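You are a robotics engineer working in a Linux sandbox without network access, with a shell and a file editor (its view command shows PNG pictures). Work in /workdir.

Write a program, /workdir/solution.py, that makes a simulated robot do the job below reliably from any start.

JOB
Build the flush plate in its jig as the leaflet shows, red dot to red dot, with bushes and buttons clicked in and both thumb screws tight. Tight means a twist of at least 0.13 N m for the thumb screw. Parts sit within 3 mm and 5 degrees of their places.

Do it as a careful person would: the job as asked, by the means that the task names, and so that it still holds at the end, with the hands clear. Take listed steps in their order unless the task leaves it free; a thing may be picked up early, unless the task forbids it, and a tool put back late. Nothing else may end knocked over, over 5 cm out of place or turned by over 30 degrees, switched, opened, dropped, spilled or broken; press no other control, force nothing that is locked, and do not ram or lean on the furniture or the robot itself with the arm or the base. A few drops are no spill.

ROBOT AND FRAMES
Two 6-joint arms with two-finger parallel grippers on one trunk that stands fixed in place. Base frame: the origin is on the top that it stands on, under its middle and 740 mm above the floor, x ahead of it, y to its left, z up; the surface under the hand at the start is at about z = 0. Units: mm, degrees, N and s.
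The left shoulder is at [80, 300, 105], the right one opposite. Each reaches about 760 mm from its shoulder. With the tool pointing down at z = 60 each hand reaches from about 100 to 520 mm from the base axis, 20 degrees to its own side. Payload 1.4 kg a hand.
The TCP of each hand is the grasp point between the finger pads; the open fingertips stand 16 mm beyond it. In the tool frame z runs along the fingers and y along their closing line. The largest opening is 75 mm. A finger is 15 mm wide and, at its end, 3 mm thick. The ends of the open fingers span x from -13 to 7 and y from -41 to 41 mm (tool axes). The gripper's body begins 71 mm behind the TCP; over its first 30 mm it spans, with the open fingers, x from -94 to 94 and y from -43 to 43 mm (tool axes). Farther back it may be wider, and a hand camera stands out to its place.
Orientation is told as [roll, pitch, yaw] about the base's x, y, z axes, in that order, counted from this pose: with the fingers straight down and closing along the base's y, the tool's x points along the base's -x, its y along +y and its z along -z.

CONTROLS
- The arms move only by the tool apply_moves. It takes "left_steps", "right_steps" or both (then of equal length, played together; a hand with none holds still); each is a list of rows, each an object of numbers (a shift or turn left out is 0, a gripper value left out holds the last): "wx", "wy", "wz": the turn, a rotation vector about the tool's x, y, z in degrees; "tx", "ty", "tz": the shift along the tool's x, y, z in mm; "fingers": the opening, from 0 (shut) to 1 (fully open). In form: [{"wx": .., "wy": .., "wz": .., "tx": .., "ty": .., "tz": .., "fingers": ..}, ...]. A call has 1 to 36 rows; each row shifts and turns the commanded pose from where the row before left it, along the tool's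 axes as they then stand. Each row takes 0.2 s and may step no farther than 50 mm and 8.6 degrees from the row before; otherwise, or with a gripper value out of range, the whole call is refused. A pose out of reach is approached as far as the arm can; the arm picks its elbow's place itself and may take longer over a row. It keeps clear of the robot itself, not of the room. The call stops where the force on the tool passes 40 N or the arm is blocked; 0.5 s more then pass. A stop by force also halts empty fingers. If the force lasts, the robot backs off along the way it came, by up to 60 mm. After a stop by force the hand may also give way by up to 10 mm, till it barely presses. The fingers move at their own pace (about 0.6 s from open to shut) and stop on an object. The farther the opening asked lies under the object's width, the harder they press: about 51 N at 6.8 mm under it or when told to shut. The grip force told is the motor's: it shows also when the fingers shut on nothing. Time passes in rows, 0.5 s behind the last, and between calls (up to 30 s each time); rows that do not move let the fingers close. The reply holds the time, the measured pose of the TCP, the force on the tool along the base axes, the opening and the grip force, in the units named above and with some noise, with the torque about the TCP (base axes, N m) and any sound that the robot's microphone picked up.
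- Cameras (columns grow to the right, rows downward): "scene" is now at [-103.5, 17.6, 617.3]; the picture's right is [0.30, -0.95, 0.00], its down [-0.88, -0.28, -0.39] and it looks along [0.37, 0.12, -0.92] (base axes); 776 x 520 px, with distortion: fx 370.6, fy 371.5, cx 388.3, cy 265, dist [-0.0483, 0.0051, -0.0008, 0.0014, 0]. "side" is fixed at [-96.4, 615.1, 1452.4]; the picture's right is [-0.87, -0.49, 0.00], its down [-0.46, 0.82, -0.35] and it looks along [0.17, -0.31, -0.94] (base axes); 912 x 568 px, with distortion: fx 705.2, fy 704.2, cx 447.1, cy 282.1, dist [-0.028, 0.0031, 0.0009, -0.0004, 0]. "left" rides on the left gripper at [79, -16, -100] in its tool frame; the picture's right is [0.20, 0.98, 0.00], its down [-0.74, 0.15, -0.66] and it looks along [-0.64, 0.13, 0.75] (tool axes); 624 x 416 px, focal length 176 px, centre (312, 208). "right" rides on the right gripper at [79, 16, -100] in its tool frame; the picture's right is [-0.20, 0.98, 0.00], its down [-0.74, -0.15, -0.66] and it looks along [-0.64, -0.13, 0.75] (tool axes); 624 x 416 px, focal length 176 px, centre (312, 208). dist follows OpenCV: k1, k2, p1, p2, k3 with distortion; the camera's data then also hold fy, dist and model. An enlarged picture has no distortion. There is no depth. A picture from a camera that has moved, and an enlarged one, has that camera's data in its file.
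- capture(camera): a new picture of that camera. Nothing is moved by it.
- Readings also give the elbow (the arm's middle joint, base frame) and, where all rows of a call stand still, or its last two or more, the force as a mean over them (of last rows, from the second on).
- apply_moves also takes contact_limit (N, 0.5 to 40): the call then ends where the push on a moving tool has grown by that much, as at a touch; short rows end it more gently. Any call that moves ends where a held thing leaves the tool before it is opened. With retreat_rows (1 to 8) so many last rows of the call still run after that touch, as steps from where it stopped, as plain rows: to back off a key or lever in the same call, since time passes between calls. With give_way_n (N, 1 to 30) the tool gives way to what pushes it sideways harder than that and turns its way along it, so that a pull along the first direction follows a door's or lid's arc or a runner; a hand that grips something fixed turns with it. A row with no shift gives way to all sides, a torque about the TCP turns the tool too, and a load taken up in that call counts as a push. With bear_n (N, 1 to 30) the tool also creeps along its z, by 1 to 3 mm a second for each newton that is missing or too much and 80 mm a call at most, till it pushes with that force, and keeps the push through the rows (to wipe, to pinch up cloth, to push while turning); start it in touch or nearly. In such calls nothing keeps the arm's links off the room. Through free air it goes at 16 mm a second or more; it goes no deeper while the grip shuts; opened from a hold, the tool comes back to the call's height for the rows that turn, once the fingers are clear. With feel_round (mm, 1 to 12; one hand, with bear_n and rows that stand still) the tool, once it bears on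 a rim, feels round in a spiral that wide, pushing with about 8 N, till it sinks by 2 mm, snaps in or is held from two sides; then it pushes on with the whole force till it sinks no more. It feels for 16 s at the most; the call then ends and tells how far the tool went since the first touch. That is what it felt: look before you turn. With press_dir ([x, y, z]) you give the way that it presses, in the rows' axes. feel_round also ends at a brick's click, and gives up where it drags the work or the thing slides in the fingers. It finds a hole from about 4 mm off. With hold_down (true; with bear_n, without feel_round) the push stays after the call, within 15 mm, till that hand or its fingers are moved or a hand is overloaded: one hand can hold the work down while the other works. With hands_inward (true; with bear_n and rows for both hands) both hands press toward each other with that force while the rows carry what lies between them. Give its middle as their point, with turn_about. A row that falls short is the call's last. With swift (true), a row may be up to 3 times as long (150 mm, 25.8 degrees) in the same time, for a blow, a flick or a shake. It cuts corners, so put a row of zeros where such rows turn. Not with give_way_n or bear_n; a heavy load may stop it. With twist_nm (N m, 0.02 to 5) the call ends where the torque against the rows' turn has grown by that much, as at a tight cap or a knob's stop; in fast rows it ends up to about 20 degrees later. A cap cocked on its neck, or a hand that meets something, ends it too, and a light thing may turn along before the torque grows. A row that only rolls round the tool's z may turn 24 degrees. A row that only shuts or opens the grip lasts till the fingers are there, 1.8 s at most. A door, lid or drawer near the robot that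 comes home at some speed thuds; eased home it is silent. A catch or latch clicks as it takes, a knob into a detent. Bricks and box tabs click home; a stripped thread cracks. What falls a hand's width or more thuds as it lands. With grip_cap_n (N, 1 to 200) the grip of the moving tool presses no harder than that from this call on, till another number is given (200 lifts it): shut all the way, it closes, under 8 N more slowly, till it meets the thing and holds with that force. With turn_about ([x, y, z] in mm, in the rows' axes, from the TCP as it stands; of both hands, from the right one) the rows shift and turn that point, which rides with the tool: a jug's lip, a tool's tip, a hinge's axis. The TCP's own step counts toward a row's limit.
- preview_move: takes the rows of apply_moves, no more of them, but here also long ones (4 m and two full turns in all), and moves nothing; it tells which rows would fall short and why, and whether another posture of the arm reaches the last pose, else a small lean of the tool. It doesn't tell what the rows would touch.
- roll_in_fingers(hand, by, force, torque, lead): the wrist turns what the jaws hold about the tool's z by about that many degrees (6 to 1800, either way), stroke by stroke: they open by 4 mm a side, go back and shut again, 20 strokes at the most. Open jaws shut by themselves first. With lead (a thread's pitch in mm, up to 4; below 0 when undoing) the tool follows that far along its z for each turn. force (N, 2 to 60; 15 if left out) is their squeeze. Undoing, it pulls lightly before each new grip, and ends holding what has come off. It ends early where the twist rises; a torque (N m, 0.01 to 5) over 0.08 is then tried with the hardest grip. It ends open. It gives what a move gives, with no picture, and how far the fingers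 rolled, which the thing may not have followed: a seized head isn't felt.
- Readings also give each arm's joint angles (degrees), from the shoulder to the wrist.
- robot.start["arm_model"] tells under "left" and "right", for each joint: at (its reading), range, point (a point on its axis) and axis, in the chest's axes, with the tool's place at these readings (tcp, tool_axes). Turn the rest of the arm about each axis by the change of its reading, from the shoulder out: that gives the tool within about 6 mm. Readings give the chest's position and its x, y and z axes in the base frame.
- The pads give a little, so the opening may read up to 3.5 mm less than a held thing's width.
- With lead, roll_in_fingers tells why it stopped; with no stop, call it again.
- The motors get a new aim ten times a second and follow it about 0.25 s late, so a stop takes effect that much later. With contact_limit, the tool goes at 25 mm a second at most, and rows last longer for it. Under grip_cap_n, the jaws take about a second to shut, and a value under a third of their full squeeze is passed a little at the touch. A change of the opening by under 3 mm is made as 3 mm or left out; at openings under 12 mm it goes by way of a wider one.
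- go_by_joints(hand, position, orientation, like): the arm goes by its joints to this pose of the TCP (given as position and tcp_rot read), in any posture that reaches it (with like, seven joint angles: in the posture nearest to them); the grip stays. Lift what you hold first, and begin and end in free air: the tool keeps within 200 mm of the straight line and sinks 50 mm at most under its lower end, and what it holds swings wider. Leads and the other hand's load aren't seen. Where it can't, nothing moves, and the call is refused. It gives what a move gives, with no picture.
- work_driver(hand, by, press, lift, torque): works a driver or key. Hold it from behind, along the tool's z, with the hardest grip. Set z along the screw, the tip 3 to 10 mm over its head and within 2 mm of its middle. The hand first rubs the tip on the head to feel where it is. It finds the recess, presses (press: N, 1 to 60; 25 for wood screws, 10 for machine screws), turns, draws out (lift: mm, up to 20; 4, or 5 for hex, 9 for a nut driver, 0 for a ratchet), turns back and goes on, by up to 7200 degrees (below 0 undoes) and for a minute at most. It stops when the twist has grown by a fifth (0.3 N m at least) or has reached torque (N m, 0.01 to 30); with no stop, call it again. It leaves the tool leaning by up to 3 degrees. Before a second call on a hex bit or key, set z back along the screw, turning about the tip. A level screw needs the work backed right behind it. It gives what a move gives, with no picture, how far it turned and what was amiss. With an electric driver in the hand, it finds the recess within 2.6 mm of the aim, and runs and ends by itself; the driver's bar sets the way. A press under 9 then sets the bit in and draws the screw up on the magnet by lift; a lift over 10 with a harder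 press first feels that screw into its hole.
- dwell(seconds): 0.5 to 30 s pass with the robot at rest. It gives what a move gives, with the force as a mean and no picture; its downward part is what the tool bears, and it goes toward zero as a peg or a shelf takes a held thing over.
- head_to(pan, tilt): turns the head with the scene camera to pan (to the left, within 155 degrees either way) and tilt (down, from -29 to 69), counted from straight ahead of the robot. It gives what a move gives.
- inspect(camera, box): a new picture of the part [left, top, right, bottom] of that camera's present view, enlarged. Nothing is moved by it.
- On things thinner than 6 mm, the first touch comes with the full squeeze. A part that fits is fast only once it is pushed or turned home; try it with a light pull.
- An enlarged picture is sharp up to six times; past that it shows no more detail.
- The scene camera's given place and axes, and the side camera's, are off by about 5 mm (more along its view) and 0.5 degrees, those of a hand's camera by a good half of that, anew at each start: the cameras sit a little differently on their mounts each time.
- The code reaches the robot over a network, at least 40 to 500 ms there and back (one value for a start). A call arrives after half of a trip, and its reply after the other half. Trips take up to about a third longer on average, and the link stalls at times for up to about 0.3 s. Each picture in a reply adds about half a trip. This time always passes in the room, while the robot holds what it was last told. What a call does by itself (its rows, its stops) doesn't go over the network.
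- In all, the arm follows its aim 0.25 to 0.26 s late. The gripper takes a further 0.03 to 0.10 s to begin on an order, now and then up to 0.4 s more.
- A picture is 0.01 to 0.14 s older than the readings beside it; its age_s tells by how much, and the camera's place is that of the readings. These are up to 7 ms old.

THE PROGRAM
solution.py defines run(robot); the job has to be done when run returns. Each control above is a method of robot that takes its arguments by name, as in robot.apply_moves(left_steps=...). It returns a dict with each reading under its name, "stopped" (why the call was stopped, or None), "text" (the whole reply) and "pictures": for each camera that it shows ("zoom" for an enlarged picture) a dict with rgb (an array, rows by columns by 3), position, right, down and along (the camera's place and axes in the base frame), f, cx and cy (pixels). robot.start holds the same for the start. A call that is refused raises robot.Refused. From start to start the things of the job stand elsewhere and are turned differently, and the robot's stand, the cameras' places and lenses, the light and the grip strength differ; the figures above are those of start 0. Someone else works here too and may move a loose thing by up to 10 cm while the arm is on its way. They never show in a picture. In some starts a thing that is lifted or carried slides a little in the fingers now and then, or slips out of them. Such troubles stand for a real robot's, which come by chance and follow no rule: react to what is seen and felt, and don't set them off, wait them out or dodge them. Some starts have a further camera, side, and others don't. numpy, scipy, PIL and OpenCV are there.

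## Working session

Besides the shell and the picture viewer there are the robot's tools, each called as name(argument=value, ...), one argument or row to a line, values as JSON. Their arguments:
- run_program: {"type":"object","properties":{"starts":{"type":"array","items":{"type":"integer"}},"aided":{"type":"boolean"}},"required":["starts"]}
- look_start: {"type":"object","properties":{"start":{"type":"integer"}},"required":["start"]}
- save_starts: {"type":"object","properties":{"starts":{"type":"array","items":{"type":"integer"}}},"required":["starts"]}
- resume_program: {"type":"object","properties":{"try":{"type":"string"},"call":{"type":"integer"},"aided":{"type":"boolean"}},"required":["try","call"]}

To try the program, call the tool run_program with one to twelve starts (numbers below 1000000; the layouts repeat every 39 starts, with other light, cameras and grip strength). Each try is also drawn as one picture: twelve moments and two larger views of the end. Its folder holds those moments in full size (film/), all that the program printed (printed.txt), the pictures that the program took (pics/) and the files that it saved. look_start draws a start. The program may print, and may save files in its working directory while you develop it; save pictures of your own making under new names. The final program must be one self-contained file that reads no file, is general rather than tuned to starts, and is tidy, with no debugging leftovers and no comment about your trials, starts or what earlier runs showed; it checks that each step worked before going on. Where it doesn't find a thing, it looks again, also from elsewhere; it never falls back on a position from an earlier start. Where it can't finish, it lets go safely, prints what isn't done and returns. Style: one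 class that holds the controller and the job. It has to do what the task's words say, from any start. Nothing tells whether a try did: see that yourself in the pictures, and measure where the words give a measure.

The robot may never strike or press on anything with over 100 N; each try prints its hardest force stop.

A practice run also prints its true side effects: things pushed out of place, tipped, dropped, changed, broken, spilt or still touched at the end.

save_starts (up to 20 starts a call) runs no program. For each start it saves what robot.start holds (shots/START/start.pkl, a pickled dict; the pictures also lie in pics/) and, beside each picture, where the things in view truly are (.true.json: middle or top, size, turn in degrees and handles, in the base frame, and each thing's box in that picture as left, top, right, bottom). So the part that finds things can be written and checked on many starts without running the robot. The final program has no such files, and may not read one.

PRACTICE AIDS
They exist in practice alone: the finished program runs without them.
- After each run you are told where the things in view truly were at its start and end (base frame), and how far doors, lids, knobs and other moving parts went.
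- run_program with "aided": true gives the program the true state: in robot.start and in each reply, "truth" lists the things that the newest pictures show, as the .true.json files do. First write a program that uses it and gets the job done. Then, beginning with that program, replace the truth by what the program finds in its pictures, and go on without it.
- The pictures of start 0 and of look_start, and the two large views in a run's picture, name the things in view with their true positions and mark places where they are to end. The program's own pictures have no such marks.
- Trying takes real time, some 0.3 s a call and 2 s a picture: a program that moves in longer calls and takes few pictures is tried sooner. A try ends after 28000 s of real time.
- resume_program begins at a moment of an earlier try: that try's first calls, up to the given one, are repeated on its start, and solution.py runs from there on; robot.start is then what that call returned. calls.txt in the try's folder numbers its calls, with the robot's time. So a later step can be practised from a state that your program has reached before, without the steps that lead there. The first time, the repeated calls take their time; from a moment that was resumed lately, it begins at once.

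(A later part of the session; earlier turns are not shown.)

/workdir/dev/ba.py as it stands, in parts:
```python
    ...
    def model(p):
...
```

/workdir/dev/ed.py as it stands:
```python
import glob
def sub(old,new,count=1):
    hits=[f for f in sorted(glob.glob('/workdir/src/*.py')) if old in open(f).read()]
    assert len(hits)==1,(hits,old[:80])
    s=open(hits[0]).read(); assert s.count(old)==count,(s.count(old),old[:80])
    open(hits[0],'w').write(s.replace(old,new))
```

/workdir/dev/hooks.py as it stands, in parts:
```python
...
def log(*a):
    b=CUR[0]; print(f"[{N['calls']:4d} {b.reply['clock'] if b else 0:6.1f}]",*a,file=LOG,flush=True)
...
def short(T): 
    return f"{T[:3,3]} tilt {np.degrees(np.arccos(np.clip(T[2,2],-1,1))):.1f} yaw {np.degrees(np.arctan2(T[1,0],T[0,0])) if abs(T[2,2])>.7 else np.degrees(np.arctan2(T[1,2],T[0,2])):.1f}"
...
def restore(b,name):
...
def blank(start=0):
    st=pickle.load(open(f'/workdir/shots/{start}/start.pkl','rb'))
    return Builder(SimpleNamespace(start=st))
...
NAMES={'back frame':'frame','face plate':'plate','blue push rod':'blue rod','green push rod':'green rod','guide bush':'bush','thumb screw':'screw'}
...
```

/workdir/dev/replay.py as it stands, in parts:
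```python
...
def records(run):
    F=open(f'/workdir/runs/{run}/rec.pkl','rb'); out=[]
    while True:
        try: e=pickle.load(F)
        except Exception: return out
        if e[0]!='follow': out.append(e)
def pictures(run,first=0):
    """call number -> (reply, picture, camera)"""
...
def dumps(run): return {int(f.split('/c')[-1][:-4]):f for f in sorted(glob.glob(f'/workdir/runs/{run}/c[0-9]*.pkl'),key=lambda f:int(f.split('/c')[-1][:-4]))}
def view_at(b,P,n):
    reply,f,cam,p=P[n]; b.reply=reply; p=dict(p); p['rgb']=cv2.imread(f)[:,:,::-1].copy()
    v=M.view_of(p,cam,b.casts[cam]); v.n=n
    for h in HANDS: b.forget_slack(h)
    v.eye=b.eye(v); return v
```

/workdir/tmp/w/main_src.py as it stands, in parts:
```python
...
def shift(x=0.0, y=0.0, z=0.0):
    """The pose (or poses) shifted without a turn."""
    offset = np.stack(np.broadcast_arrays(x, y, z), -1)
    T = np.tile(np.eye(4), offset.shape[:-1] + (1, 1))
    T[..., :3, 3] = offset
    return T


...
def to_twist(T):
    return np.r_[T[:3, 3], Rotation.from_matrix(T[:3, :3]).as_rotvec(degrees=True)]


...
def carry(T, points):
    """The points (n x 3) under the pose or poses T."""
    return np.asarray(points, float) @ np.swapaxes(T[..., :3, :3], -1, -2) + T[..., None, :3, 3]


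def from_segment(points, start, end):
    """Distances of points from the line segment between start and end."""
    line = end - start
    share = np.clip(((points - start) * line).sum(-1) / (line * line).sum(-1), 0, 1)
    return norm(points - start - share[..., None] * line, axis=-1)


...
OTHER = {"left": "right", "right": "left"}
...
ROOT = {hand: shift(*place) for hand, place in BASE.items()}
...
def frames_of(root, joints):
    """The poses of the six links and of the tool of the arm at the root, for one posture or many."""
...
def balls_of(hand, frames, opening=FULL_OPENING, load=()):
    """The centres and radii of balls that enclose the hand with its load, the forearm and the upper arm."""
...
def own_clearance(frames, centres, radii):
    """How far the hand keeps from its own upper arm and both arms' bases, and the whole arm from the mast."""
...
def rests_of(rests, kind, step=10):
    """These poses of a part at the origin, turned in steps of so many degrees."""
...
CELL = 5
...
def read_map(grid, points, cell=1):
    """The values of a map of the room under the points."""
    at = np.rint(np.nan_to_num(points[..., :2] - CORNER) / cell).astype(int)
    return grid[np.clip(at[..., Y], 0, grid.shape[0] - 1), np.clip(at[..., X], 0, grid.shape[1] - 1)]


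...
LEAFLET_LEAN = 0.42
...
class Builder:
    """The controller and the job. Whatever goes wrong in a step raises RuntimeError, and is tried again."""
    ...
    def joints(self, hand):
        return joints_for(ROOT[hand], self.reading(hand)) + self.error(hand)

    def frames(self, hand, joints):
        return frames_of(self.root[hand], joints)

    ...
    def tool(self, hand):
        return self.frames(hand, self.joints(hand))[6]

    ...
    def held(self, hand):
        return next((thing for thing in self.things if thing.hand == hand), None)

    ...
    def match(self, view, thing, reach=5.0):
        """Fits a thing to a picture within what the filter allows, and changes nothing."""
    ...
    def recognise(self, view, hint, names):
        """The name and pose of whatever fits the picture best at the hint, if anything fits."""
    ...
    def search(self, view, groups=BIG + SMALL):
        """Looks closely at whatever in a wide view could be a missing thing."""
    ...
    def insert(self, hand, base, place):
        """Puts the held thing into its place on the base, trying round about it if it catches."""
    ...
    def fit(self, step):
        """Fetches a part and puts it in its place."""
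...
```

View /workdir/v/out.png

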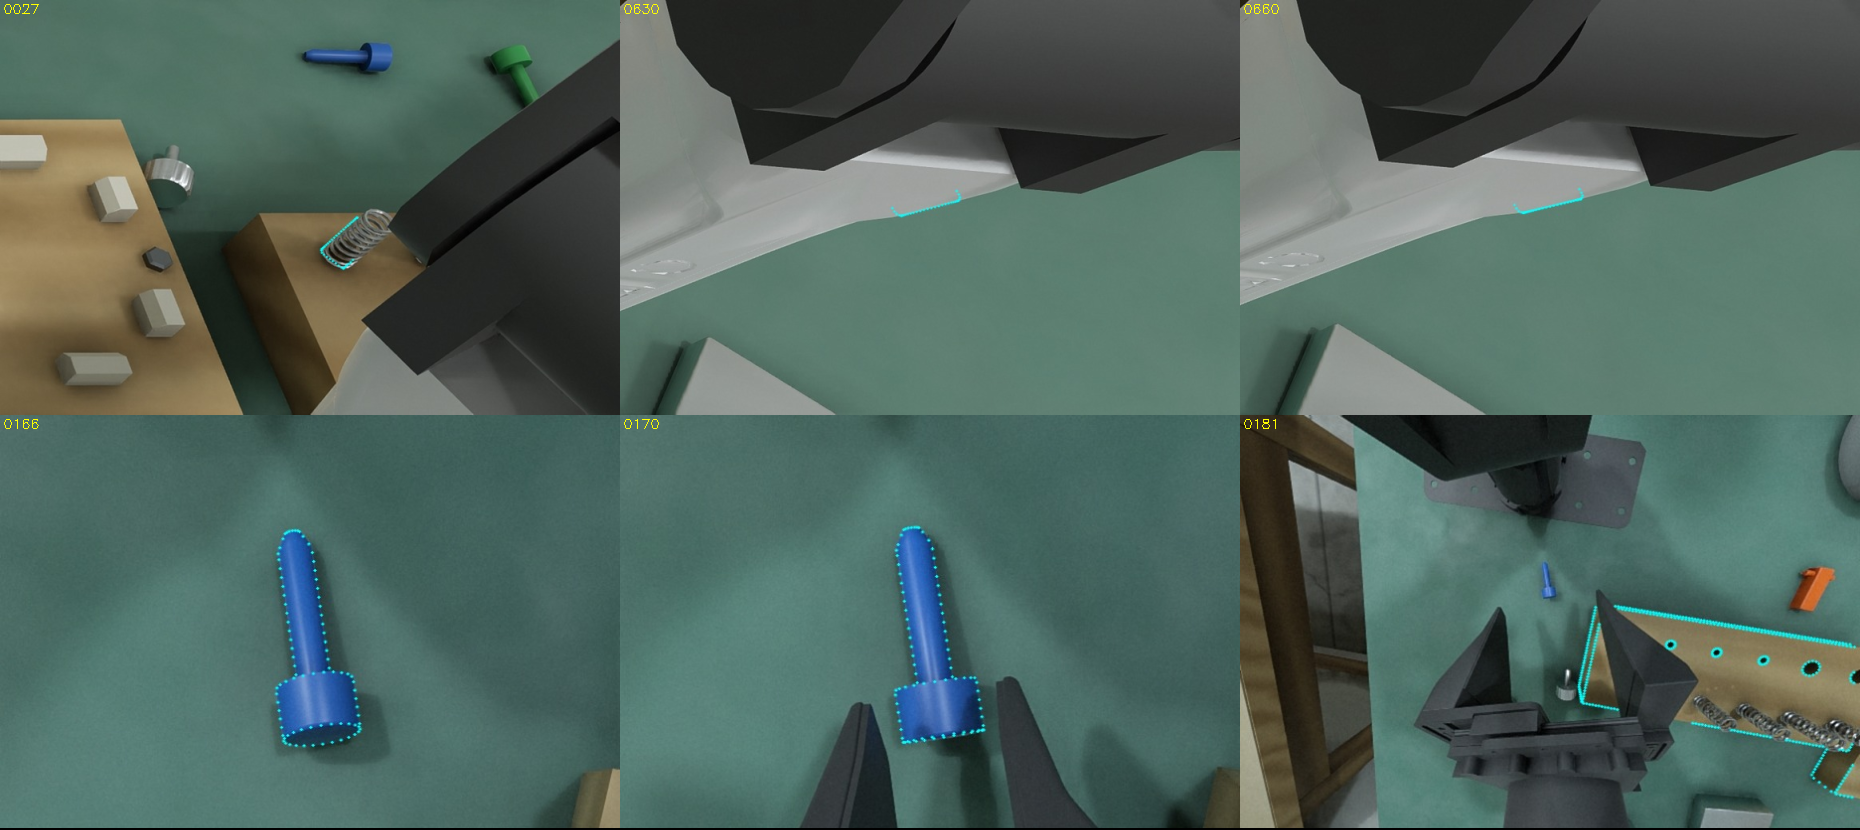

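```bash
cd /workdir/tmp/w; cat > own.py <<'E'
import sys; sys.path.insert(0,'/workdir/dev')
from replay import *
import glob
for run in sorted(glob.glob('/workdir/runs/04[0-9]_*')):
    run=run.split('/')[-1]
    D=dumps(run)
    if len(D)<2: continue
    R=records(run); b=blank()
    try: restore(b,D[max(D)])
    except Exception as e: print(run,e); continue
    last=-9
    for n,(k,kw,r) in enumerate(R,1):
        if k!='apply_moves': continue
        h='left' if 'left_steps' in kw else 'right'
        b.reply=r; q=b.joints(h)
        if np.isnan(q).any(): continue
        fr=frames_of(b.root[h],q); c,rad=balls_of(h,fr,r[h+'_grip_width'])
        fr2=frames_of(ROOT[h],q-b.offset[h])
        t=own_clearance(fr,c,rad); rd=own_clearance(fr2,*balls_of(h,fr2,r[h+'_grip_width']))
        if t<7:
            beyond=np.array([np.abs(c[:-8]-(46.5,y,0))-(19,65,55) for y in(-300,300)]); base=norm(np.maximum(beyond,0),axis=-1).min(0)-29.5-rad[:-8]
            up=from_segment(c[:-8],*(f[None,:3,3] for f in fr[1:3]))-36-rad[:-8]
            what=f'base{base.argmin()}' if abs(base.min()-t)<.01 else f'upper{up.argmin()}' if abs(up.min()-t)<.01 else 'mast'
            print(run,n,h[0],f'true {t:.1f} read {rd:.1f}',what,'F',np.array(r[h+'_force']),'q',q.round())
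E
python3 own.py > own.txt; wc -l own.txt; awk '{print $1,$8}' own.txt | sort | uniq -c; awk '$5<4.5' own.txt | cut -c1-130 | head -70
```

```text
174 own.txt
      6 040_start118 base0
      4 040_start118 mast
     20 040_start126 mast
      1 040_start126 upper7
      4 040_start136 base0
      3 040_start136 upper7
      1 040_start141 upper0
      2 042_start158 base0
      1 042_start158 base2
      3 042_start165 base0
      3 042_start165 base1
      1 042_start165 base3
      3 042_start165 base7
      3 042_start165 mast
     62 042_start165 upper7
      1 042_start180 upper3
      2 042_start180 upper5
      9 042_start192 upper7
      3 043_start195 base0
     21 043_start195 base2
      4 043_start195 mast
      2 043_start197 base0
      3 043_start202 mast
      1 043_start206 upper2
      3 043_start206 upper3
      8 043_start231 upper7
040_start118 255 l true 3.9 read 5.3 base0 F [ 1.3  0.6 -2.2] q [-72. -16. 138.  63.  -2.  24.]
040_start118 257 l true 4.0 read 5.4 base0 F [-0.2  0.  -1.8] q [-72. -16. 138.  63.  -2.  24.]
040_start118 258 l true 4.0 read 5.4 base0 F [-0.3 -0.2 -1.6] q [-72. -16. 138.  63.  -2.  24.]
040_start118 263 l true 4.3 read 4.3 mast F [-0.4  0.4  1. ] q [-83.  10. 119.  55.   9. -67.]
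040_start118 264 l true 1.7 read 1.5 mast F [-0.4  0.3  1.4] q [-83.  10. 120.  54.   8. -67.]
040_start118 265 l true 1.2 read 1.0 mast F [-0.5 -1.2  0.8] q [-83.  10. 120.  54.   8. -67.]
040_start118 266 l true 1.0 read 0.8 mast F [ 0.1 -0.2  0.9] q [-83.  10. 120.  54.   9. -67.]
040_start126 361 l true 3.5 read 11.8 mast F [ 1.  8. -2.] q [-92.  21.  90.  56.  -2.  -8.]
040_start126 364 l true 4.3 read 7.2 mast F [ 0.6 -7.   1.2] q [-93.  23.  98.  45.  -3.  -8.]
040_start126 368 l true 3.7 read 7.6 mast F [ 0.4  7.6 -0.6] q [-93.  23.  99.  44.  -3.  -8.]
040_start126 369 l true 3.6 read 6.9 mast F [-0.2  1.3 -0.4] q [-93.  23.  99.  44.  -3.  -8.]
040_start126 370 l true 3.6 read 6.9 mast F [ 0.   1.5 -0.8] q [-93.  23.  99.  44.  -3.  -8.]
040_start126 371 l true 3.6 read 6.9 mast F [ 0.   2.6 -0.8] q [-93.  23.  99.  44.  -3.  -8.]
040_start126 372 l true 3.6 read 6.9 mast F [0.  2.6 0.4] q [-93.  23.  99.  44.  -3.  -8.]
040_start126 374 l true 2.7 read 12.1 mast F [-0.3 -0.1 -0.7] q [-93.  21.  93.  52.  -3.  -8.]
040_start126 391 l true 3.7 read 14.3 mast F [ 0.2 -1.5  0.4] q [-93.  21.  93.  52.  -3.  -9.]
040_start126 397 l true -2.7 read 4.6 mast F [-1.6 -1.2  1.1] q [-90.  21.  97.  51. -12.  -1.]
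040_start126 398 l true -5.0 read 0.8 mast F [-0.2 -1.   1. ] q [-90.  23. 102.  44. -12.  -0.]
040_start126 534 r true 3.8 read 5.8 upper7 F [0.3 0.8 1.2] q [128.  11. 124.  85.  -1.   3.]
040_start136 153 l true -5.8 read -2.9 upper7 F [-1.   2.8  2.2] q [ 30. -45. 129.  85. -19.  -8.]
040_start136 169 l true -3.8 read -1.9 upper7 F [-1.1  2.3  2.5] q [ 36. -40. 127.  85. -20. -14.]
040_start136 199 l true -5.3 read -2.4 upper7 F [-0.4  1.4  1.2] q [ 35. -43. 129.  85. -19.  -8.]
040_start136 235 r true -2.1 read -2.1 base0 F [-0.7 -0.7  2. ] q [ 77.  31. 101.   0.  10. -86.]
040_start136 236 r true -3.0 read -3.0 base0 F [-1.7 -8.   0.6] q [ 77.  31. 101.   1.  10. -85.]
040_start136 237 r true -0.1 read -0.1 base0 F [-1.1 -0.1  1.2] q [ 76.  34. 103.  -5.  11. -85.]
040_start136 238 r true -0.3 read -0.3 base0 F [-1.1 -3.4  1. ] q [ 77.  34. 103.  -5.  10. -85.]
040_start141 162 l true 3.7 read 7.3 upper0 F [1.9 0.7 1.3] q [-57. -38. 129.  90.  21.  58.]
042_start158 137 r true 4.3 read 6.8 base0 F [ 0.4 -0.9 -0.7] q [-52.  -5. 138.  67.  10. -25.]
042_start158 138 r true -0.2 read 4.5 base2 F [0.2 0.4 0.7] q [-53.  -3. 140.  64.  10. -25.]
042_start165 163 l true 2.3 read 10.7 base0 F [0.3 0.4 1.2] q [-85. -14. 139.  63.  -3.  23.]
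042_start165 165 l true 2.4 read 11.1 base0 F [ 0.5 -0.7  1.1] q [-85. -13. 140.  60.  -3.  24.]
042_start165 252 l true -0.6 read 4.9 mast F [-0.1 -2.8  1.1] q [-89.  37.  77.  71. -15. -12.]
042_start165 254 l true -0.6 read 4.3 mast F [-1.3  7.5 -0.8] q [-89.  38.  79.  68. -15. -12.]
042_start165 255 l true 4.1 read 7.1 mast F [ 0.3 -0.1  0.6] q [-89.  38.  79.  68. -14. -11.]
042_start165 342 r true -28.8 read 11.7 base1 F [ 1.6 -0.1  1. ] q [137. -23. 143.  59.   2.  50.]
042_start165 344 r true -28.7 read 8.6 base1 F [-0.4 -1.4 -0.2] q [137. -22. 146.  55.   2.  51.]
042_start165 345 r true -20.5 read 14.8 base3 F [ 0.9 -0.2  1.2] q [137. -22. 146.  55.   2.  51.]
042_start165 346 r true -19.1 read 19.1 base1 F [ 0.2  0.5 -1.3] q [136. -24. 143.  60.   3.  52.]
042_start165 603 l true 0.7 read 9.2 upper7 F [-1.9  2.9 -3.2] q [  2. -22. 136.  67.  -0.   8.]
042_start165 604 l true 0.9 read 9.4 upper7 F [-0.4 -0.2 -2.3] q [  2. -22. 136.  67.   0.   8.]
042_start165 612 l true 0.8 read 9.2 upper7 F [-2.4 -0.2  0.1] q [  2. -22. 136.  68.  -0.   8.]
042_start165 613 l true 0.7 read 9.2 upper7 F [0.3 0.8 0.3] q [  2. -22. 136.  67.  -0.   8.]
042_start165 619 l true 1.4 read 9.9 upper7 F [ 1.4 -0.3  0.9] q [  2. -22. 136.  67.  -0.   8.]
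042_start165 620 l true 1.1 read 9.6 upper7 F [-0.1  1.2  0.8] q [  2. -22. 136.  67.  -0.   8.]
042_start165 626 l true 0.4 read 8.9 upper7 F [1.6 3.6 0.8] q [  2. -23. 136.  67.  -0.   8.]
042_start165 627 l true 0.4 read 8.9 upper7 F [-0.9  1.1 -0.5] q [  2. -23. 136.  67.   0.   8.]
042_start165 633 l true 1.5 read 10.0 upper7 F [ 0.6 -0.2  0.2] q [  2. -22. 136.  67.  -0.   8.]
042_start165 634 l true 0.9 read 9.3 upper7 F [ 0.1  0.6 -0.3] q [  2. -22. 136.  67.  -0.   8.]
042_start165 640 l true 0.3 read 8.8 upper7 F [-0.5  1.  -0.2] q [  3. -23. 136.  67.  -0.   8.]
042_start165 641 l true -0.1 read 8.4 upper7 F [-2.1  0.2  0. ] q [  2. -23. 136.  67.  -0.   8.]
042_start165 647 l true 0.7 read 9.2 upper7 F [ 0.8  0.8 -0.5] q [  3. -22. 136.  67.  -0.   8.]
042_start165 648 l true 0.9 read 9.4 upper7 F [0.6 1.2 0. ] q [  2. -22. 136.  67.  -0.   8.]
042_start165 655 l true 1.2 read 9.7 upper7 F [ 0.9  0.  -0.4] q [  2. -22. 136.  67.   0.   8.]
042_start165 656 l true 0.3 read 8.8 upper7 F [-1.2 -0.3  0.8] q [  2. -22. 136.  67.   0.   8.]
042_start165 663 l true 0.7 read 9.2 upper7 F [-1.1 -1.4 -0.4] q [  2. -22. 136.  67.  -0.   8.]
042_start165 664 l true -0.1 read 8.4 upper7 F [-1.  -0.4 -0.6] q [  2. -22. 136.  67.  -0.   8.]
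042_start165 671 l true 1.2 read 9.7 upper7 F [-1.9  1.   0.6] q [  2. -23. 136.  67.   0.   9.]
042_start165 672 l true 0.6 read 9.1 upper7 F [ 0.4  0.5 -0.5] q [  2. -22. 136.  67.   0.   8.]
042_start165 679 l true 0.5 read 9.0 upper7 F [-1.3 -2.1 -0.2] q [  3. -23. 136.  67.  -0.   8.]
042_start165 680 l true -0.0 read 8.5 upper7 F [ 0.1  0.3 -1.3] q [  2. -23. 136.  67.  -0.   8.]
042_start165 686 l true 0.2 read 8.7 upper7 F [-1.9  0.6  0.3] q [  3. -23. 136.  67.  -0.   8.]
042_start165 687 l true 0.1 read 8.6 upper7 F [ 0.7  0.2 -0.4] q [  3. -23. 136.  67.  -0.   8.]
042_start165 693 l true 0.5 read 9.0 upper7 F [-1.3  0.7  0.5] q [  2. -23. 136.  67.   0.   9.]
042_start165 694 l true 0.2 read 8.7 upper7 F [-0.4  1.1 -0.4] q [  2. -23. 136.  67.   0.   8.]
042_start165 701 l true -0.4 read 8.1 upper7 F [-0.3  0.5  2.1] q [  2. -23. 136.  67.  -0.   8.]
042_start165 702 l true -0.1 read 8.4 upper7 F [-1.5 -0.2 -0.3] q [  2. -23. 136.  68.  -0.   8.]
042_start165 708 l true 0.4 read 8.9 upper7 F [-2.1  1.1  0.4] q [  2. -23. 136.  67.   0.   8.]
042_start165 709 l true -0.3 read 8.2 upper7 F [-0.6  0.7 -0.8] q [  2. -23. 136.  67.  -0.   8.]
042_start165 715 l true 0.6 read 9.1 upper7 F [2.8 1.7 2.2] q [  3. -23. 136.  68.  -0.   8.]
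042_start165 716 l true 0.3 read 8.8 upper7 F [ 0.   0.  -1.3] q [  2. -23. 136.  68.  -0.   8.]
```

```bash
cd /workdir/tmp/w; cat > ph.py <<'E'
import sys; sys.path.insert(0,'/workdir/dev')
from replay import *
import glob,re
rows=[]
for run in sorted(glob.glob('/workdir/runs/04[0-9]_*')):
    r0=run.split('/')[-1]; R=records(r0); L=open(run+'/log.txt').read().split('\n')
    for i,l in enumerate(L):
        m=re.match(r'\[\s*(\d+).*?\] recognise (\d+) \[.*?\] .*? -> (\D+?) \[(.*?)\] tilt (\S+) yaw \S+ (.*)',l)
        if not m or m[3].startswith('None'): continue
        n=int(m[2]); name=m[3]; p=np.array(m[4].split(),float)
        if name in('jig','rack') or n>len(R) or 'truth' not in R[n-1][2]: continue
        T=R[n-1][2]['truth']; T=T if isinstance(T,list) else T['things']
        d=min([norm(np.array(u['centre'])[:2]-p[:2]) for u in T if NAMES.get(u['name'],u['name'])==name]+[999])
        s=re.search(r'see (\w) .*? (OK|NO) sup (\S+) seen (\S+)',L[i+1]) if name in L[i+1] else None
        mer=re.search(name+r':(\S+?)\((\S+?),',m[6])
        rows.append((r0,n,name,d<28,s and s[1],s and s[2],s and float(s[3]),s and float(s[4]),mer and float(mer[1]),mer and float(mer[2]),p.round(),m[5]))
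print(len(rows))
for r in rows:
    if not r[3] or (r[7] is not None and r[7]<.6): print(*r)
E
python3 ph.py | cut -c1-150 | head -90
```

```text
774
040_start119 38 screw False s OK 0.88 0.43 0.55 0.31 [ 162. -619.   11.] 98.5
040_start119 66 green rod False r OK 0.79 1.01 0.8 0.81 [ 433. -681.    7.] 80.6
040_start119 69 screw False None None None None 0.61 0.74 [ 458. -789.   12.] 179.2
040_start119 70 screw False None None None None 0.64 0.62 [ 333. -776.   11.] 90.4
040_start119 74 screw False None None None None 0.66 0.54 [ 332. -777.   11.] 89.6
040_start119 93 bush False r OK 0.81 1.0 0.8 0.79 [ 436. -762.    8.] 0.7
040_start119 94 spring False None None None None 0.69 0.7 [ 316. -642.   30.] 2.6
040_start119 102 screw False None None None None None None [ 324. -642.   41.] 89.8
040_start119 112 screw False None None None None 0.66 0.63 [ 340. -778.   11.] 90.2
040_start119 284 screw False None None None None 0.67 0.6 [ 343. -777.   11.] 89.5
040_start119 347 screw False None None None None 0.64 0.73 [ 186. -409.   12.] 175.8
040_start119 367 screw False None None None None None None [ 321. -658.   41.] 91.3
040_start119 368 screw False None None None None 0.55 0.37 [ 318. -653.   41.] 90.0
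040_start119 382 spring False None None None None 0.7 0.67 [ 319. -640.   30.] 1.3
040_start119 440 screw False None None None None 0.59 0.44 [ 342. -771.   11.] 90.8
040_start119 501 spring False None None None None 0.69 0.73 [ 317. -640.   30.] 2.4
040_start119 511 screw False None None None None 0.66 0.61 [ 344. -777.   11.] 89.0
040_start119 578 screw False None None None None 0.66 0.74 [ 188. -409.   12.] 175.5
040_start119 583 spring False None None None None 0.69 0.74 [ 320. -642.   30.] 1.8
040_start119 589 screw False None None None None None None [ 326. -644.   41.] 89.6
040_start119 593 spring False None None None None 0.7 0.68 [ 320. -641.   30.] 0.5
040_start119 610 screw False None None None None 0.66 0.6 [ 345. -777.   11.] 88.9
040_start119 669 screw False None None None None 0.57 0.45 [ 342. -769.   11.] 91.1
040_start119 722 spring False None None None None 0.68 0.75 [ 320. -642.   30.] 2.0
040_start119 736 screw False r OK 0.68 0.69 0.5 0.24 [ 371. -475.   11.] 91.0
040_start119 815 spring False None None None None 0.68 0.74 [ 320. -643.   30.] 1.0
040_start119 820 spring False None None None None 0.67 0.68 [ 321. -643.   30.] 2.1
040_start119 825 screw False None None None None 0.66 0.75 [ 178. -404.   12.] 176.7
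040_start119 843 spring False None None None None 0.67 0.65 [ 319. -637.   30.] 1.1
040_start119 903 screw False None None None None 0.56 0.4 [ 343. -770.   11.] 91.1
040_start119 911 screw False None None None None 0.58 0.41 [ 362. -612.   11.] 91.0
040_start119 916 screw False None None None None None None [ 359. -609.   11.] 91.6
040_start119 971 spring False None None None None 0.67 0.72 [ 320. -641.   30.] 1.1
040_start119 978 spring False None None None None 0.71 0.68 [ 322. -643.   30.] 0.3
040_start119 989 screw False None None None None 0.66 0.59 [ 345. -776.   11.] 89.2
040_start119 1000 screw False None None None None 0.51 0.41 [ 362. -615.   11.] 91.5
040_start119 1016 screw False s OK 0.72 0.77 0.48 0.22 [ 372. -474.   11.] 91.2
040_start119 1064 spring False None None None None 0.7 0.74 [ 320. -641.   30.] 2.1
040_start119 1083 screw False None None None None 0.66 0.74 [ 179. -403.   12.] 176.3
040_start119 1092 screw False None None None None 0.5 0.39 [ 342. -589.   41.] 91.0
040_start119 1139 screw False None None None None 0.56 0.43 [ 344. -770.   11.] 91.0
040_start119 1147 screw False None None None None 0.52 0.4 [ 362. -614.   11.] 91.3
040_start119 1206 screw False None None None None None None [ 318. -645.   41.] 90.6
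040_start119 1220 spring False None None None None 0.71 0.74 [ 321. -640.   30.] 1.3
040_start119 1232 screw False None None None None 0.51 0.42 [ 362. -613.   11.] 91.2
040_start119 1280 screw False None None None None 0.67 0.6 [ 346. -776.   11.] 89.2
040_start119 1321 screw False None None None None 0.55 0.41 [ 364. -616.   11.] 91.1
040_start119 1364 screw False None None None None 0.55 0.41 [ 344. -771.   11.] 90.9
040_start119 1374 screw False None None None None 0.57 0.41 [ 364. -616.   11.] 91.0
040_start119 1425 spring False None None None None 0.66 0.66 [ 320. -638.   30.] 0.7
040_start119 1449 screw False None None None None 0.66 0.75 [ 178. -404.   12.] 176.5
040_start119 1459 screw False None None None None 0.53 0.4 [ 344. -592.   41.] 91.0
040_start119 1517 spring False None None None None 0.72 0.67 [ 323. -643.   30.] 0.6
040_start119 1518 spring False None None None None 0.68 0.64 [ 322. -640.   30.] 1.5
040_start119 1548 screw False None None None None 0.53 0.41 [ 364. -616.   11.] 91.2
040_start119 1598 screw False None None None None 0.52 0.36 [ 345. -776.   11.] 90.3
040_start119 1606 screw False None None None None 0.6 0.42 [ 363. -614.   11.] 90.8
040_start119 1655 screw False None None None None 0.66 0.6 [ 346. -776.   11.] 89.2
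040_start119 1679 spring False None None None None 0.68 0.73 [ 320. -640.   30.] 2.1
040_start119 1692 screw False None None None None 0.57 0.41 [ 363. -615.   11.] 91.1
040_start119 1757 spring False None None None None 0.71 0.73 [ 321. -639.   30.] 1.2
040_start119 1820 screw False None None None None 0.59 0.44 [ 344. -769.   11.] 91.3
040_start119 1828 screw False None None None None 0.49 0.42 [ 363. -616.   11.] 91.4
040_start119 1874 spring False None None None None 0.67 0.66 [ 321. -640.   30.] 0.6
040_start119 1884 screw False None None None None 0.66 0.62 [ 353. -773.   11.] 89.9
040_start119 1890 spring False None None None None 0.69 0.71 [ 321. -639.   30.] 1.5
040_start119 1913 screw False None None None None 0.58 0.41 [ 346. -593.   41.] 90.6
040_start119 1961 spring False None None None None 0.7 0.68 [ 322. -640.   30.] 0.8
040_start119 1962 screw False None None None None 0.48 0.38 [ 344. -773.   11.] 89.6
040_start119 2006 screw False None None None None 0.52 0.41 [ 364. -616.   11.] 91.3
040_start119 2055 screw False None None None None 0.56 0.41 [ 344. -769.   11.] 90.9
040_start119 2063 screw False None None None None 0.59 0.4 [ 342. -586.   41.] 90.5
040_start119 2065 screw False None None None None 0.63 0.36 [ 476. -776.   11.] 86.1
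040_start119 2133 screw False None None None None 0.66 0.6 [ 346. -776.   11.] 89.4
040_start119 2149 screw False None None None None 0.51 0.41 [ 363. -616.   11.] 91.3
040_start120 511 screw False None None None None 0.53 0.28 [-42.  91.  11.] 90.0
040_start120 612 screw False None None None None 0.48 0.21 [446. 503.  11.] 91.4
040_start123 6 frame True s OK 0.86 0.58 0.67 0.59 [162. 498.  -0.] 0.0
040_start126 270 blue rod True r NO 0.43 0.56 0.76 0.66 [ 257. -221.    7.] 78.6
040_start126 537 rocker False r OK 0.68 1.0 0.77 0.86 [ -22. -161.    4.] 1.2
040_start126 541 rocker False r OK 0.56 1.03 0.76 0.88 [ -10. -163.    4.] 1.1
040_start126 555 rocker False r OK 0.55 0.91 0.69 0.83 [ -17. -163.    4.] 1.7
040_start136 260 bush True r OK 0.75 0.57 0.67 0.6 [123. 309.   8.] 1.0
040_start136 265 bush True r OK 0.78 0.56 0.68 0.57 [123. 309.   8.] 1.2
040_start136 270 bush True r OK 0.82 0.58 0.69 0.56 [124. 309.   8.] 0.7
040_start136 275 bush True r OK 0.88 0.53 0.7 0.54 [124. 310.   8.] 0.7
040_start136 280 bush True r OK 0.89 0.53 0.71 0.52 [124. 311.   8.] 0.4
040_start136 285 bush True r OK 0.88 0.51 0.68 0.49 [124. 311.   8.] 0.7
040_start136 290 bush True r OK 0.89 0.51 0.7 0.5 [124. 311.   8.] 0.5Exception ignored on flushing sys.stdout:
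BrokenPipeError: [Errno 32] Broken pipe
```

```bash
cd /workdir/tmp/w; sed -i "s#04\[0-9\]_\*#04[23]_*#; s#if not r\[3\] or (r\[7\] is not None and r\[7\]<.6)#if r[4] and (not r[3] or r[7]<.62)#" ph.py; python3 ph.py | cut -c1-120 | head -50
```

```text
432
042_start158 51 screw False s OK 0.81 0.47 0.55 0.38 [ 158. -609.   11.] 98.8
042_start172 50 plate True l OK 0.86 0.58 0.67 0.44 [393. 600.   0.] 0.0
042_start193 2 large button False s OK 0.46 1.0 0.67 0.72 [530. 206.  -0.] 0.5
043_start195 25 green rod True s OK 0.89 0.41 0.73 0.75 [ 226. -133.   22.] 54.2
043_start195 232 green rod True r NO 0.0 0.0 0.6 0.64 [ 239. -131.   23.] 57.5
043_start195 283 green rod True s OK 0.86 0.39 0.63 0.75 [ 234. -131.   22.] 34.8
043_start195 325 green rod True s OK 0.85 0.4 0.76 0.73 [ 237. -133.   22.] 56.4
043_start195 338 green rod True s OK 0.97 0.32 0.72 0.75 [ 235. -134.   22.] 55.1
043_start195 351 green rod True s NO 0.0 0.0 0.6 0.76 [ 234. -133.   22.] 38.1
043_start195 357 green rod True s NO 0.0 0.0 0.7 0.74 [ 244. -139.   22.] 58.2
043_start195 377 green rod True s NO 0.0 0.0 0.61 0.75 [ 239. -134.   22.] 64.4
043_start195 380 green rod True s NO 0.23 0.48 0.6 0.73 [ 234. -131.   22.] 32.9
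043_start195 383 green rod True s NO 0.0 0.0 0.67 0.74 [ 243. -139.   22.] 64.2
043_start195 388 green rod True s NO 0.0 0.0 0.69 0.74 [ 242. -130.   22.] 53.7
043_start195 391 green rod True s NO 0.26 0.48 0.61 0.73 [ 235. -133.   22.] 33.1
043_start195 405 green rod True r OK 0.82 0.41 0.61 0.58 [ 231. -102.   16.] 39.2
043_start195 429 green rod True s NO 0.0 0.0 0.81 0.75 [ 242. -135.   22.] 59.5
043_start195 432 green rod True s NO 0.26 0.61 0.62 0.73 [ 234. -132.   22.] 33.9
043_start195 435 green rod True s NO 0.0 0.0 0.77 0.73 [ 242. -132.   22.] 60.8
043_start195 440 green rod True s NO 0.0 0.0 0.7 0.77 [ 242. -132.   22.] 43.4
043_start195 443 green rod True s NO 0.16 0.6 0.61 0.73 [ 234. -132.   22.] 33.9
043_start195 446 green rod True s NO 0.0 0.0 0.6 0.72 [ 241. -133.   22.] 63.5
043_start197 27 screw False s OK 0.74 0.43 0.58 0.32 [ 312. -563.   11.] 90.6
043_start197 36 rocker True s OK 0.97 0.29 0.57 0.31 [ 187. -600.    4.] 2.4
043_start197 630 screw False s OK 0.77 0.32 0.55 0.33 [ 164. -608.   11.] 98.2
043_start197 660 screw False s OK 0.85 0.44 0.55 0.33 [ 158. -601.   11.] 99.0
043_start197 689 screw False s OK 0.76 0.32 0.56 0.33 [ 164. -605.   11.] 98.3
043_start202 2 large button False s NO 0.35 1.0 0.72 0.74 [559. 230.  -0.] 0.4
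043_start221 22 rocker True s OK 0.81 0.46 0.62 0.47 [ 375. -644.    4.] 0.6
```

```bash
cd /workdir && rm -rf tmp/src_bak6 && cp -r src tmp/src_bak6 && cat > tmp/e12.py <<'E'
import sys; sys.path.insert(0,'/workdir/dev')
from ed import sub
sub('''                hangs = kind.hangs and any(norm(point - (0, 0, 8) - centre) < 14 for centre in holes)
''','''                hangs = kind.hangs and (near.min() < -8 or any(norm(point - (0, 0, 8) - hole) < 14 for hole in holes))
''')
sub('''hangs: whether it can stand with its shank
    in a hole; leans:''','''hangs: whether it can hang by its head in a
    hole or on an edge; leans:''')
sub('min(1, fit.seen + 0.5)','min(1, 1.8 * fit.seen)')
sub('''        """Nudges the tool against the joints' friction until it stands at T."""
        for _ in range(4):
            miss = to_twist(inv(self.tool(hand)) @ T)
            if norm(miss[:3]) < within and norm(miss[3:]) < within:
                return
''','''        """Nudges the tool against the joints' friction until it stands at T, or meets something."""
        for _ in range(4):
            miss = to_twist(inv(self.tool(hand)) @ T)
            if max(norm(miss[:3]), norm(miss[3:])) < within or self.reply[hand + "_force"][Z] > 12:
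                break
''')
sub('% 4 == 3','% 3 == 2')
sub('''        frames, other, thing = frames_of(ROOT[hand], joints - self.offset[hand]), OTHER[hand], self.held(hand)
        centres, radii = balls_of(hand, frames, opening, carry(thing.T, thing.kind.model.girth) if thing else ())
        others, sizes = balls_of(other, frames_of(ROOT[other], other_joints - self.offset[other]))
        apart = (norm(centres[..., None, :] - others, axis=-1) - sizes).min(-1) - 12
        room = read_map(self.room, centres - LEAFLET_LEAN * centres[..., Z:] * self.ahead, CELL)
        beside = np.minimum(apart, np.minimum(room, read_map(self.walls, centres, CELL)) - 4) - radii
''','''        frames, other, thing = frames_of(ROOT[hand], joints - self.offset[hand]), OTHER[hand], self.held(hand)
        load = carry(thing.T, thing.kind.model.girth) if thing else ()
        centres, radii = balls_of(hand, frames, opening, load)
        others, sizes = balls_of(other, frames_of(ROOT[other], other_joints - self.offset[other]))
        apart = (norm(centres[..., None, :] - others, axis=-1) - sizes).min(-1) - 12
        true = balls_of(hand, self.frames(hand, joints), opening, load)[0]
        room = read_map(self.room, true - LEAFLET_LEAN * true[..., Z:] * self.ahead, CELL)
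        beside = np.minimum(apart, np.minimum(room, read_map(self.walls, true, CELL)) - 4) - radii
''')
E
python3 tmp/e12.py && cd tmp/w && cat > r1.py <<'E'
import sys; sys.path.insert(0,'/workdir/dev')
from replay import *
import hooks
def t(run,dump_,cases):
    P=pictures(run)
    for n,hint,names in cases:
        b=blank(); restore(b,f'/workdir/runs/{run}/{dump_}'); 
        for th in b.things:
            if th.name in names and not th.built and th.base is None: th.T=None
        v=view_at(b,P,n); N['merits']=[]
        r=Builder.recognise.__wrapped__(b,v,np.r_[hint,8.],names)
        print(run,n,r[0],short(r[1]) if r[0] else '',' '.join(f'{n}:{m:.2f}({a:.2f},{z:.1f})' for m,n,a,z in sorted(N['merits'])[::-1][:4]))
G=('green rod',); S=('bush','screw','spring')
if __name__=='__main__':
    t('043_start195','c217.pkl',[(25,(226,-132),G)])
    t('043_start195','crash.pkl',[(232,(236,-130),G),(237,(236,-132),G),(257,(228,-126),G),(325,(236,-132),G),(338,(236,-132),G),(405,(231,-110),G)])
    t('043_start197','c610.pkl',[(27,(332,-554),S),(630,(154,-608),S),(660,(148,-602),S)])
E
python3 r1.py; grep -h "recognise.*-> \(blue\|green\) rod" ../../runs/042_start165/log.txt ../../runs/042_start185/log.txt | cut -c1-200 | head
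```

```text
[  24   57.3] recognise 24 [ 252. -236.] blue rod -> blue rod [ 247.5 -228.7   21.8] tilt 33.2 yaw 136.3 blue rod:0.64(0.76,1) blue rod:0.64(0.81,1) blue rod:0.61(0.76,1)
[  25   57.3] recognise 25 [ 40. -70.] green rod -> green rod [ 41.2 -69.4   7. ] tilt 80.0 yaw 77.6 green rod:0.89(0.88,0)
[  35   76.0] recognise 35 [ 254. -240.] blue rod -> blue rod [ 236.8 -225.2   38.9] tilt 174.7 yaw -173.5 blue rod:0.55(0.67,-1) blue rod:0.55(0.63,0) blue rod:0.55(0.63,0)
[ 213  384.8] recognise 213 [ 260. -224.] blue rod -> blue rod [ 257.3 -224.4    7. ] tilt 80.6 yaw 2.8 blue rod:0.76(0.60,0) blue rod:0.74(0.58,0) blue rod:0.38(0.55,-1)
[  26   38.8] recognise 26 [ 142. -162.] blue rod -> blue rod [ 143.3 -161.     7. ] tilt 80.8 yaw -147.1 blue rod:0.86(0.89,0)
[  27   38.8] recognise 27 [250.  48.] green rod -> green rod [234.3  45.8  30. ] tilt 0.3 yaw 5.3 green rod:0.84(0.71,1) green rod:0.60(0.70,-1) green rod:0.49(0.58,0)Traceback (most recent call last):
  File "/workdir/tmp/w/r1.py", line 15, in <module>
    t('043_start195','c217.pkl',[(25,(226,-132),G)])
    ~^^^^^^^^^^^^^^^^^^^^^^^^^^^^^^^^^^^^^^^^^^^^^^^
  File "/workdir/tmp/w/r1.py", line 11, in t
    r=Builder.recognise.__wrapped__(b,v,np.r_[hint,8.],names)
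  File "/workdir/tmp/w/main_src.py", line 1101, in recognise
    for name, (point, rests, above) in ((n, stance) for n in names for stance in self.stances(view, hint, KINDS[n])):
                                       ^^^^^^^^^^^^^^^^^^^^^^^^^^^^^^^^^^^^^^^^^^^^^^^^^^^^^^^^^^^^^^^^^^^^^^^^^^^^^
  File "/workdir/tmp/w/main_src.py", line 1101, in <genexpr>
    for name, (point, rests, above) in ((n, stance) for n in names for stance in self.stances(view, hint, KINDS[n])):
                                                                                 ~~~~~~~~~~~~^^^^^^^^^^^^^^^^^^^^^^
  File "/workdir/tmp/w/main_src.py", line 1092, in stances
    found.append((point, shift(z=level) @ rests_of(kind.rests + [np.eye(4)] * hangs, kind), level + 3))
                                                                ~~~~~~~~~~~~^~~~~~~
TypeError: can't multiply sequence by non-int of type 'numpy.bool'
```

```bash
cd /workdir && python3 - <<'E'
import sys; sys.path.insert(0,'/workdir/dev')
from ed import sub
sub('''                hangs = kind.hangs and (near.min() < -8 or any(norm(point - (0, 0, 8) - hole) < 14 for hole in holes))
                found.append((point, shift(z=level) @ rests_of(kind.rests + [np.eye(4)] * hangs, kind), level + 3))
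''','''                gap = near.min() < -8 or any(norm(point - (0, 0, 8) - hole) < 14 for hole in holes)
                rests = kind.rests + [np.eye(4)] if kind.hangs and gap else kind.rests
                found.append((point, shift(z=level) @ rests_of(rests, kind), level + 3))
''')
E
cd tmp/w; cat >> r1.py <<'E'
    t('042_start165',f"c{min(dumps('042_start165'))}.pkl",[(24,(252,-236),('blue rod',)),(35,(254,-240),('blue rod',))])
    t('042_start185',f"c{min(dumps('042_start185'))}.pkl",[(27,(250,48),G)])
E
python3 r1.py
```

```text
043_start195 25 green rod [ 212.6 -127.6   30. ] tilt 2.0 yaw -1.1 green rod:0.87(0.81,1.0) green rod:0.59(0.75,0.8) green rod:0.58(0.67,-1.0) green rod:0.57(0.75,0.8)
043_start195 232 green rod [ 224. -126.   30.] tilt 0.5 yaw -3.5 green rod:0.86(0.81,1.0) green rod:0.65(0.65,0.6) green rod:0.65(0.65,0.6) green rod:0.58(0.67,-1.0)
043_start195 237 green rod [ 223.3 -126.    30. ] tilt 0.4 yaw 1.9 green rod:0.91(0.85,1.0) green rod:0.58(0.74,0.8) green rod:0.55(0.75,0.8) green rod:0.41(0.74,0.8)
043_start195 257 green rod [ 223.4 -126.3   30. ] tilt 0.7 yaw -2.5 green rod:0.90(0.88,1.0) green rod:0.79(0.73,0.8) green rod:0.71(0.73,0.8) green rod:0.68(0.88,-1.0)
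043_start195 325 green rod [ 223.8 -127.4   30. ] tilt 1.5 yaw -3.1 green rod:0.86(0.83,1.0) green rod:0.58(0.68,-1.0) green rod:0.52(0.74,0.8) green rod:0.44(0.76,0.8)
043_start195 338 green rod [ 223.9 -127.4   30. ] tilt 1.5 yaw -2.8 green rod:0.87(0.82,1.0) green rod:0.58(0.68,-1.0) green rod:0.56(0.76,0.8) green rod:0.50(0.74,0.8)
043_start195 405 green rod [ 228.6 -108.8   16.1] tilt 55.2 yaw 80.1 green rod:0.62(0.56,0.6) green rod:0.59(0.58,0.6) green rod:0.54(0.59,0.8) green rod:0.46(0.60,0.8)
043_start197 27 None  spring:0.35(0.20,0.0) spring:0.25(0.20,0.0) spring:0.25(0.21,0.0) spring:0.23(0.20,0.0)
043_start197 630 None  bush:0.48(0.31,0.0) screw:0.44(0.34,0.0) spring:0.43(0.39,0.0) spring:0.42(0.37,0.0)
043_start197 660 None  screw:0.47(0.33,0.0) bush:0.47(0.31,0.0) spring:0.43(0.38,0.0) spring:0.40(0.35,0.0)
042_start165 24 blue rod [ 236.6 -225.2   30. ] tilt 5.2 yaw 4.7 blue rod:0.81(0.70,1.0) blue rod:0.63(0.76,0.8) blue rod:0.63(0.81,0.6) blue rod:0.62(0.76,0.8)
042_start165 35 blue rod [ 236.  -224.5   30. ] tilt 5.5 yaw 7.4 blue rod:0.78(0.67,1.0) blue rod:0.57(0.67,-1.0) blue rod:0.55(0.63,0.2) blue rod:0.54(0.63,0.2)
042_start185 27 green rod [234.3  45.9  30. ] tilt 0.3 yaw -14.1 green rod:0.84(0.71,1.0) green rod:0.60(0.71,-1.0) green rod:0.49(0.58,0.2) green rod:0.49(0.58,0.2)
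```

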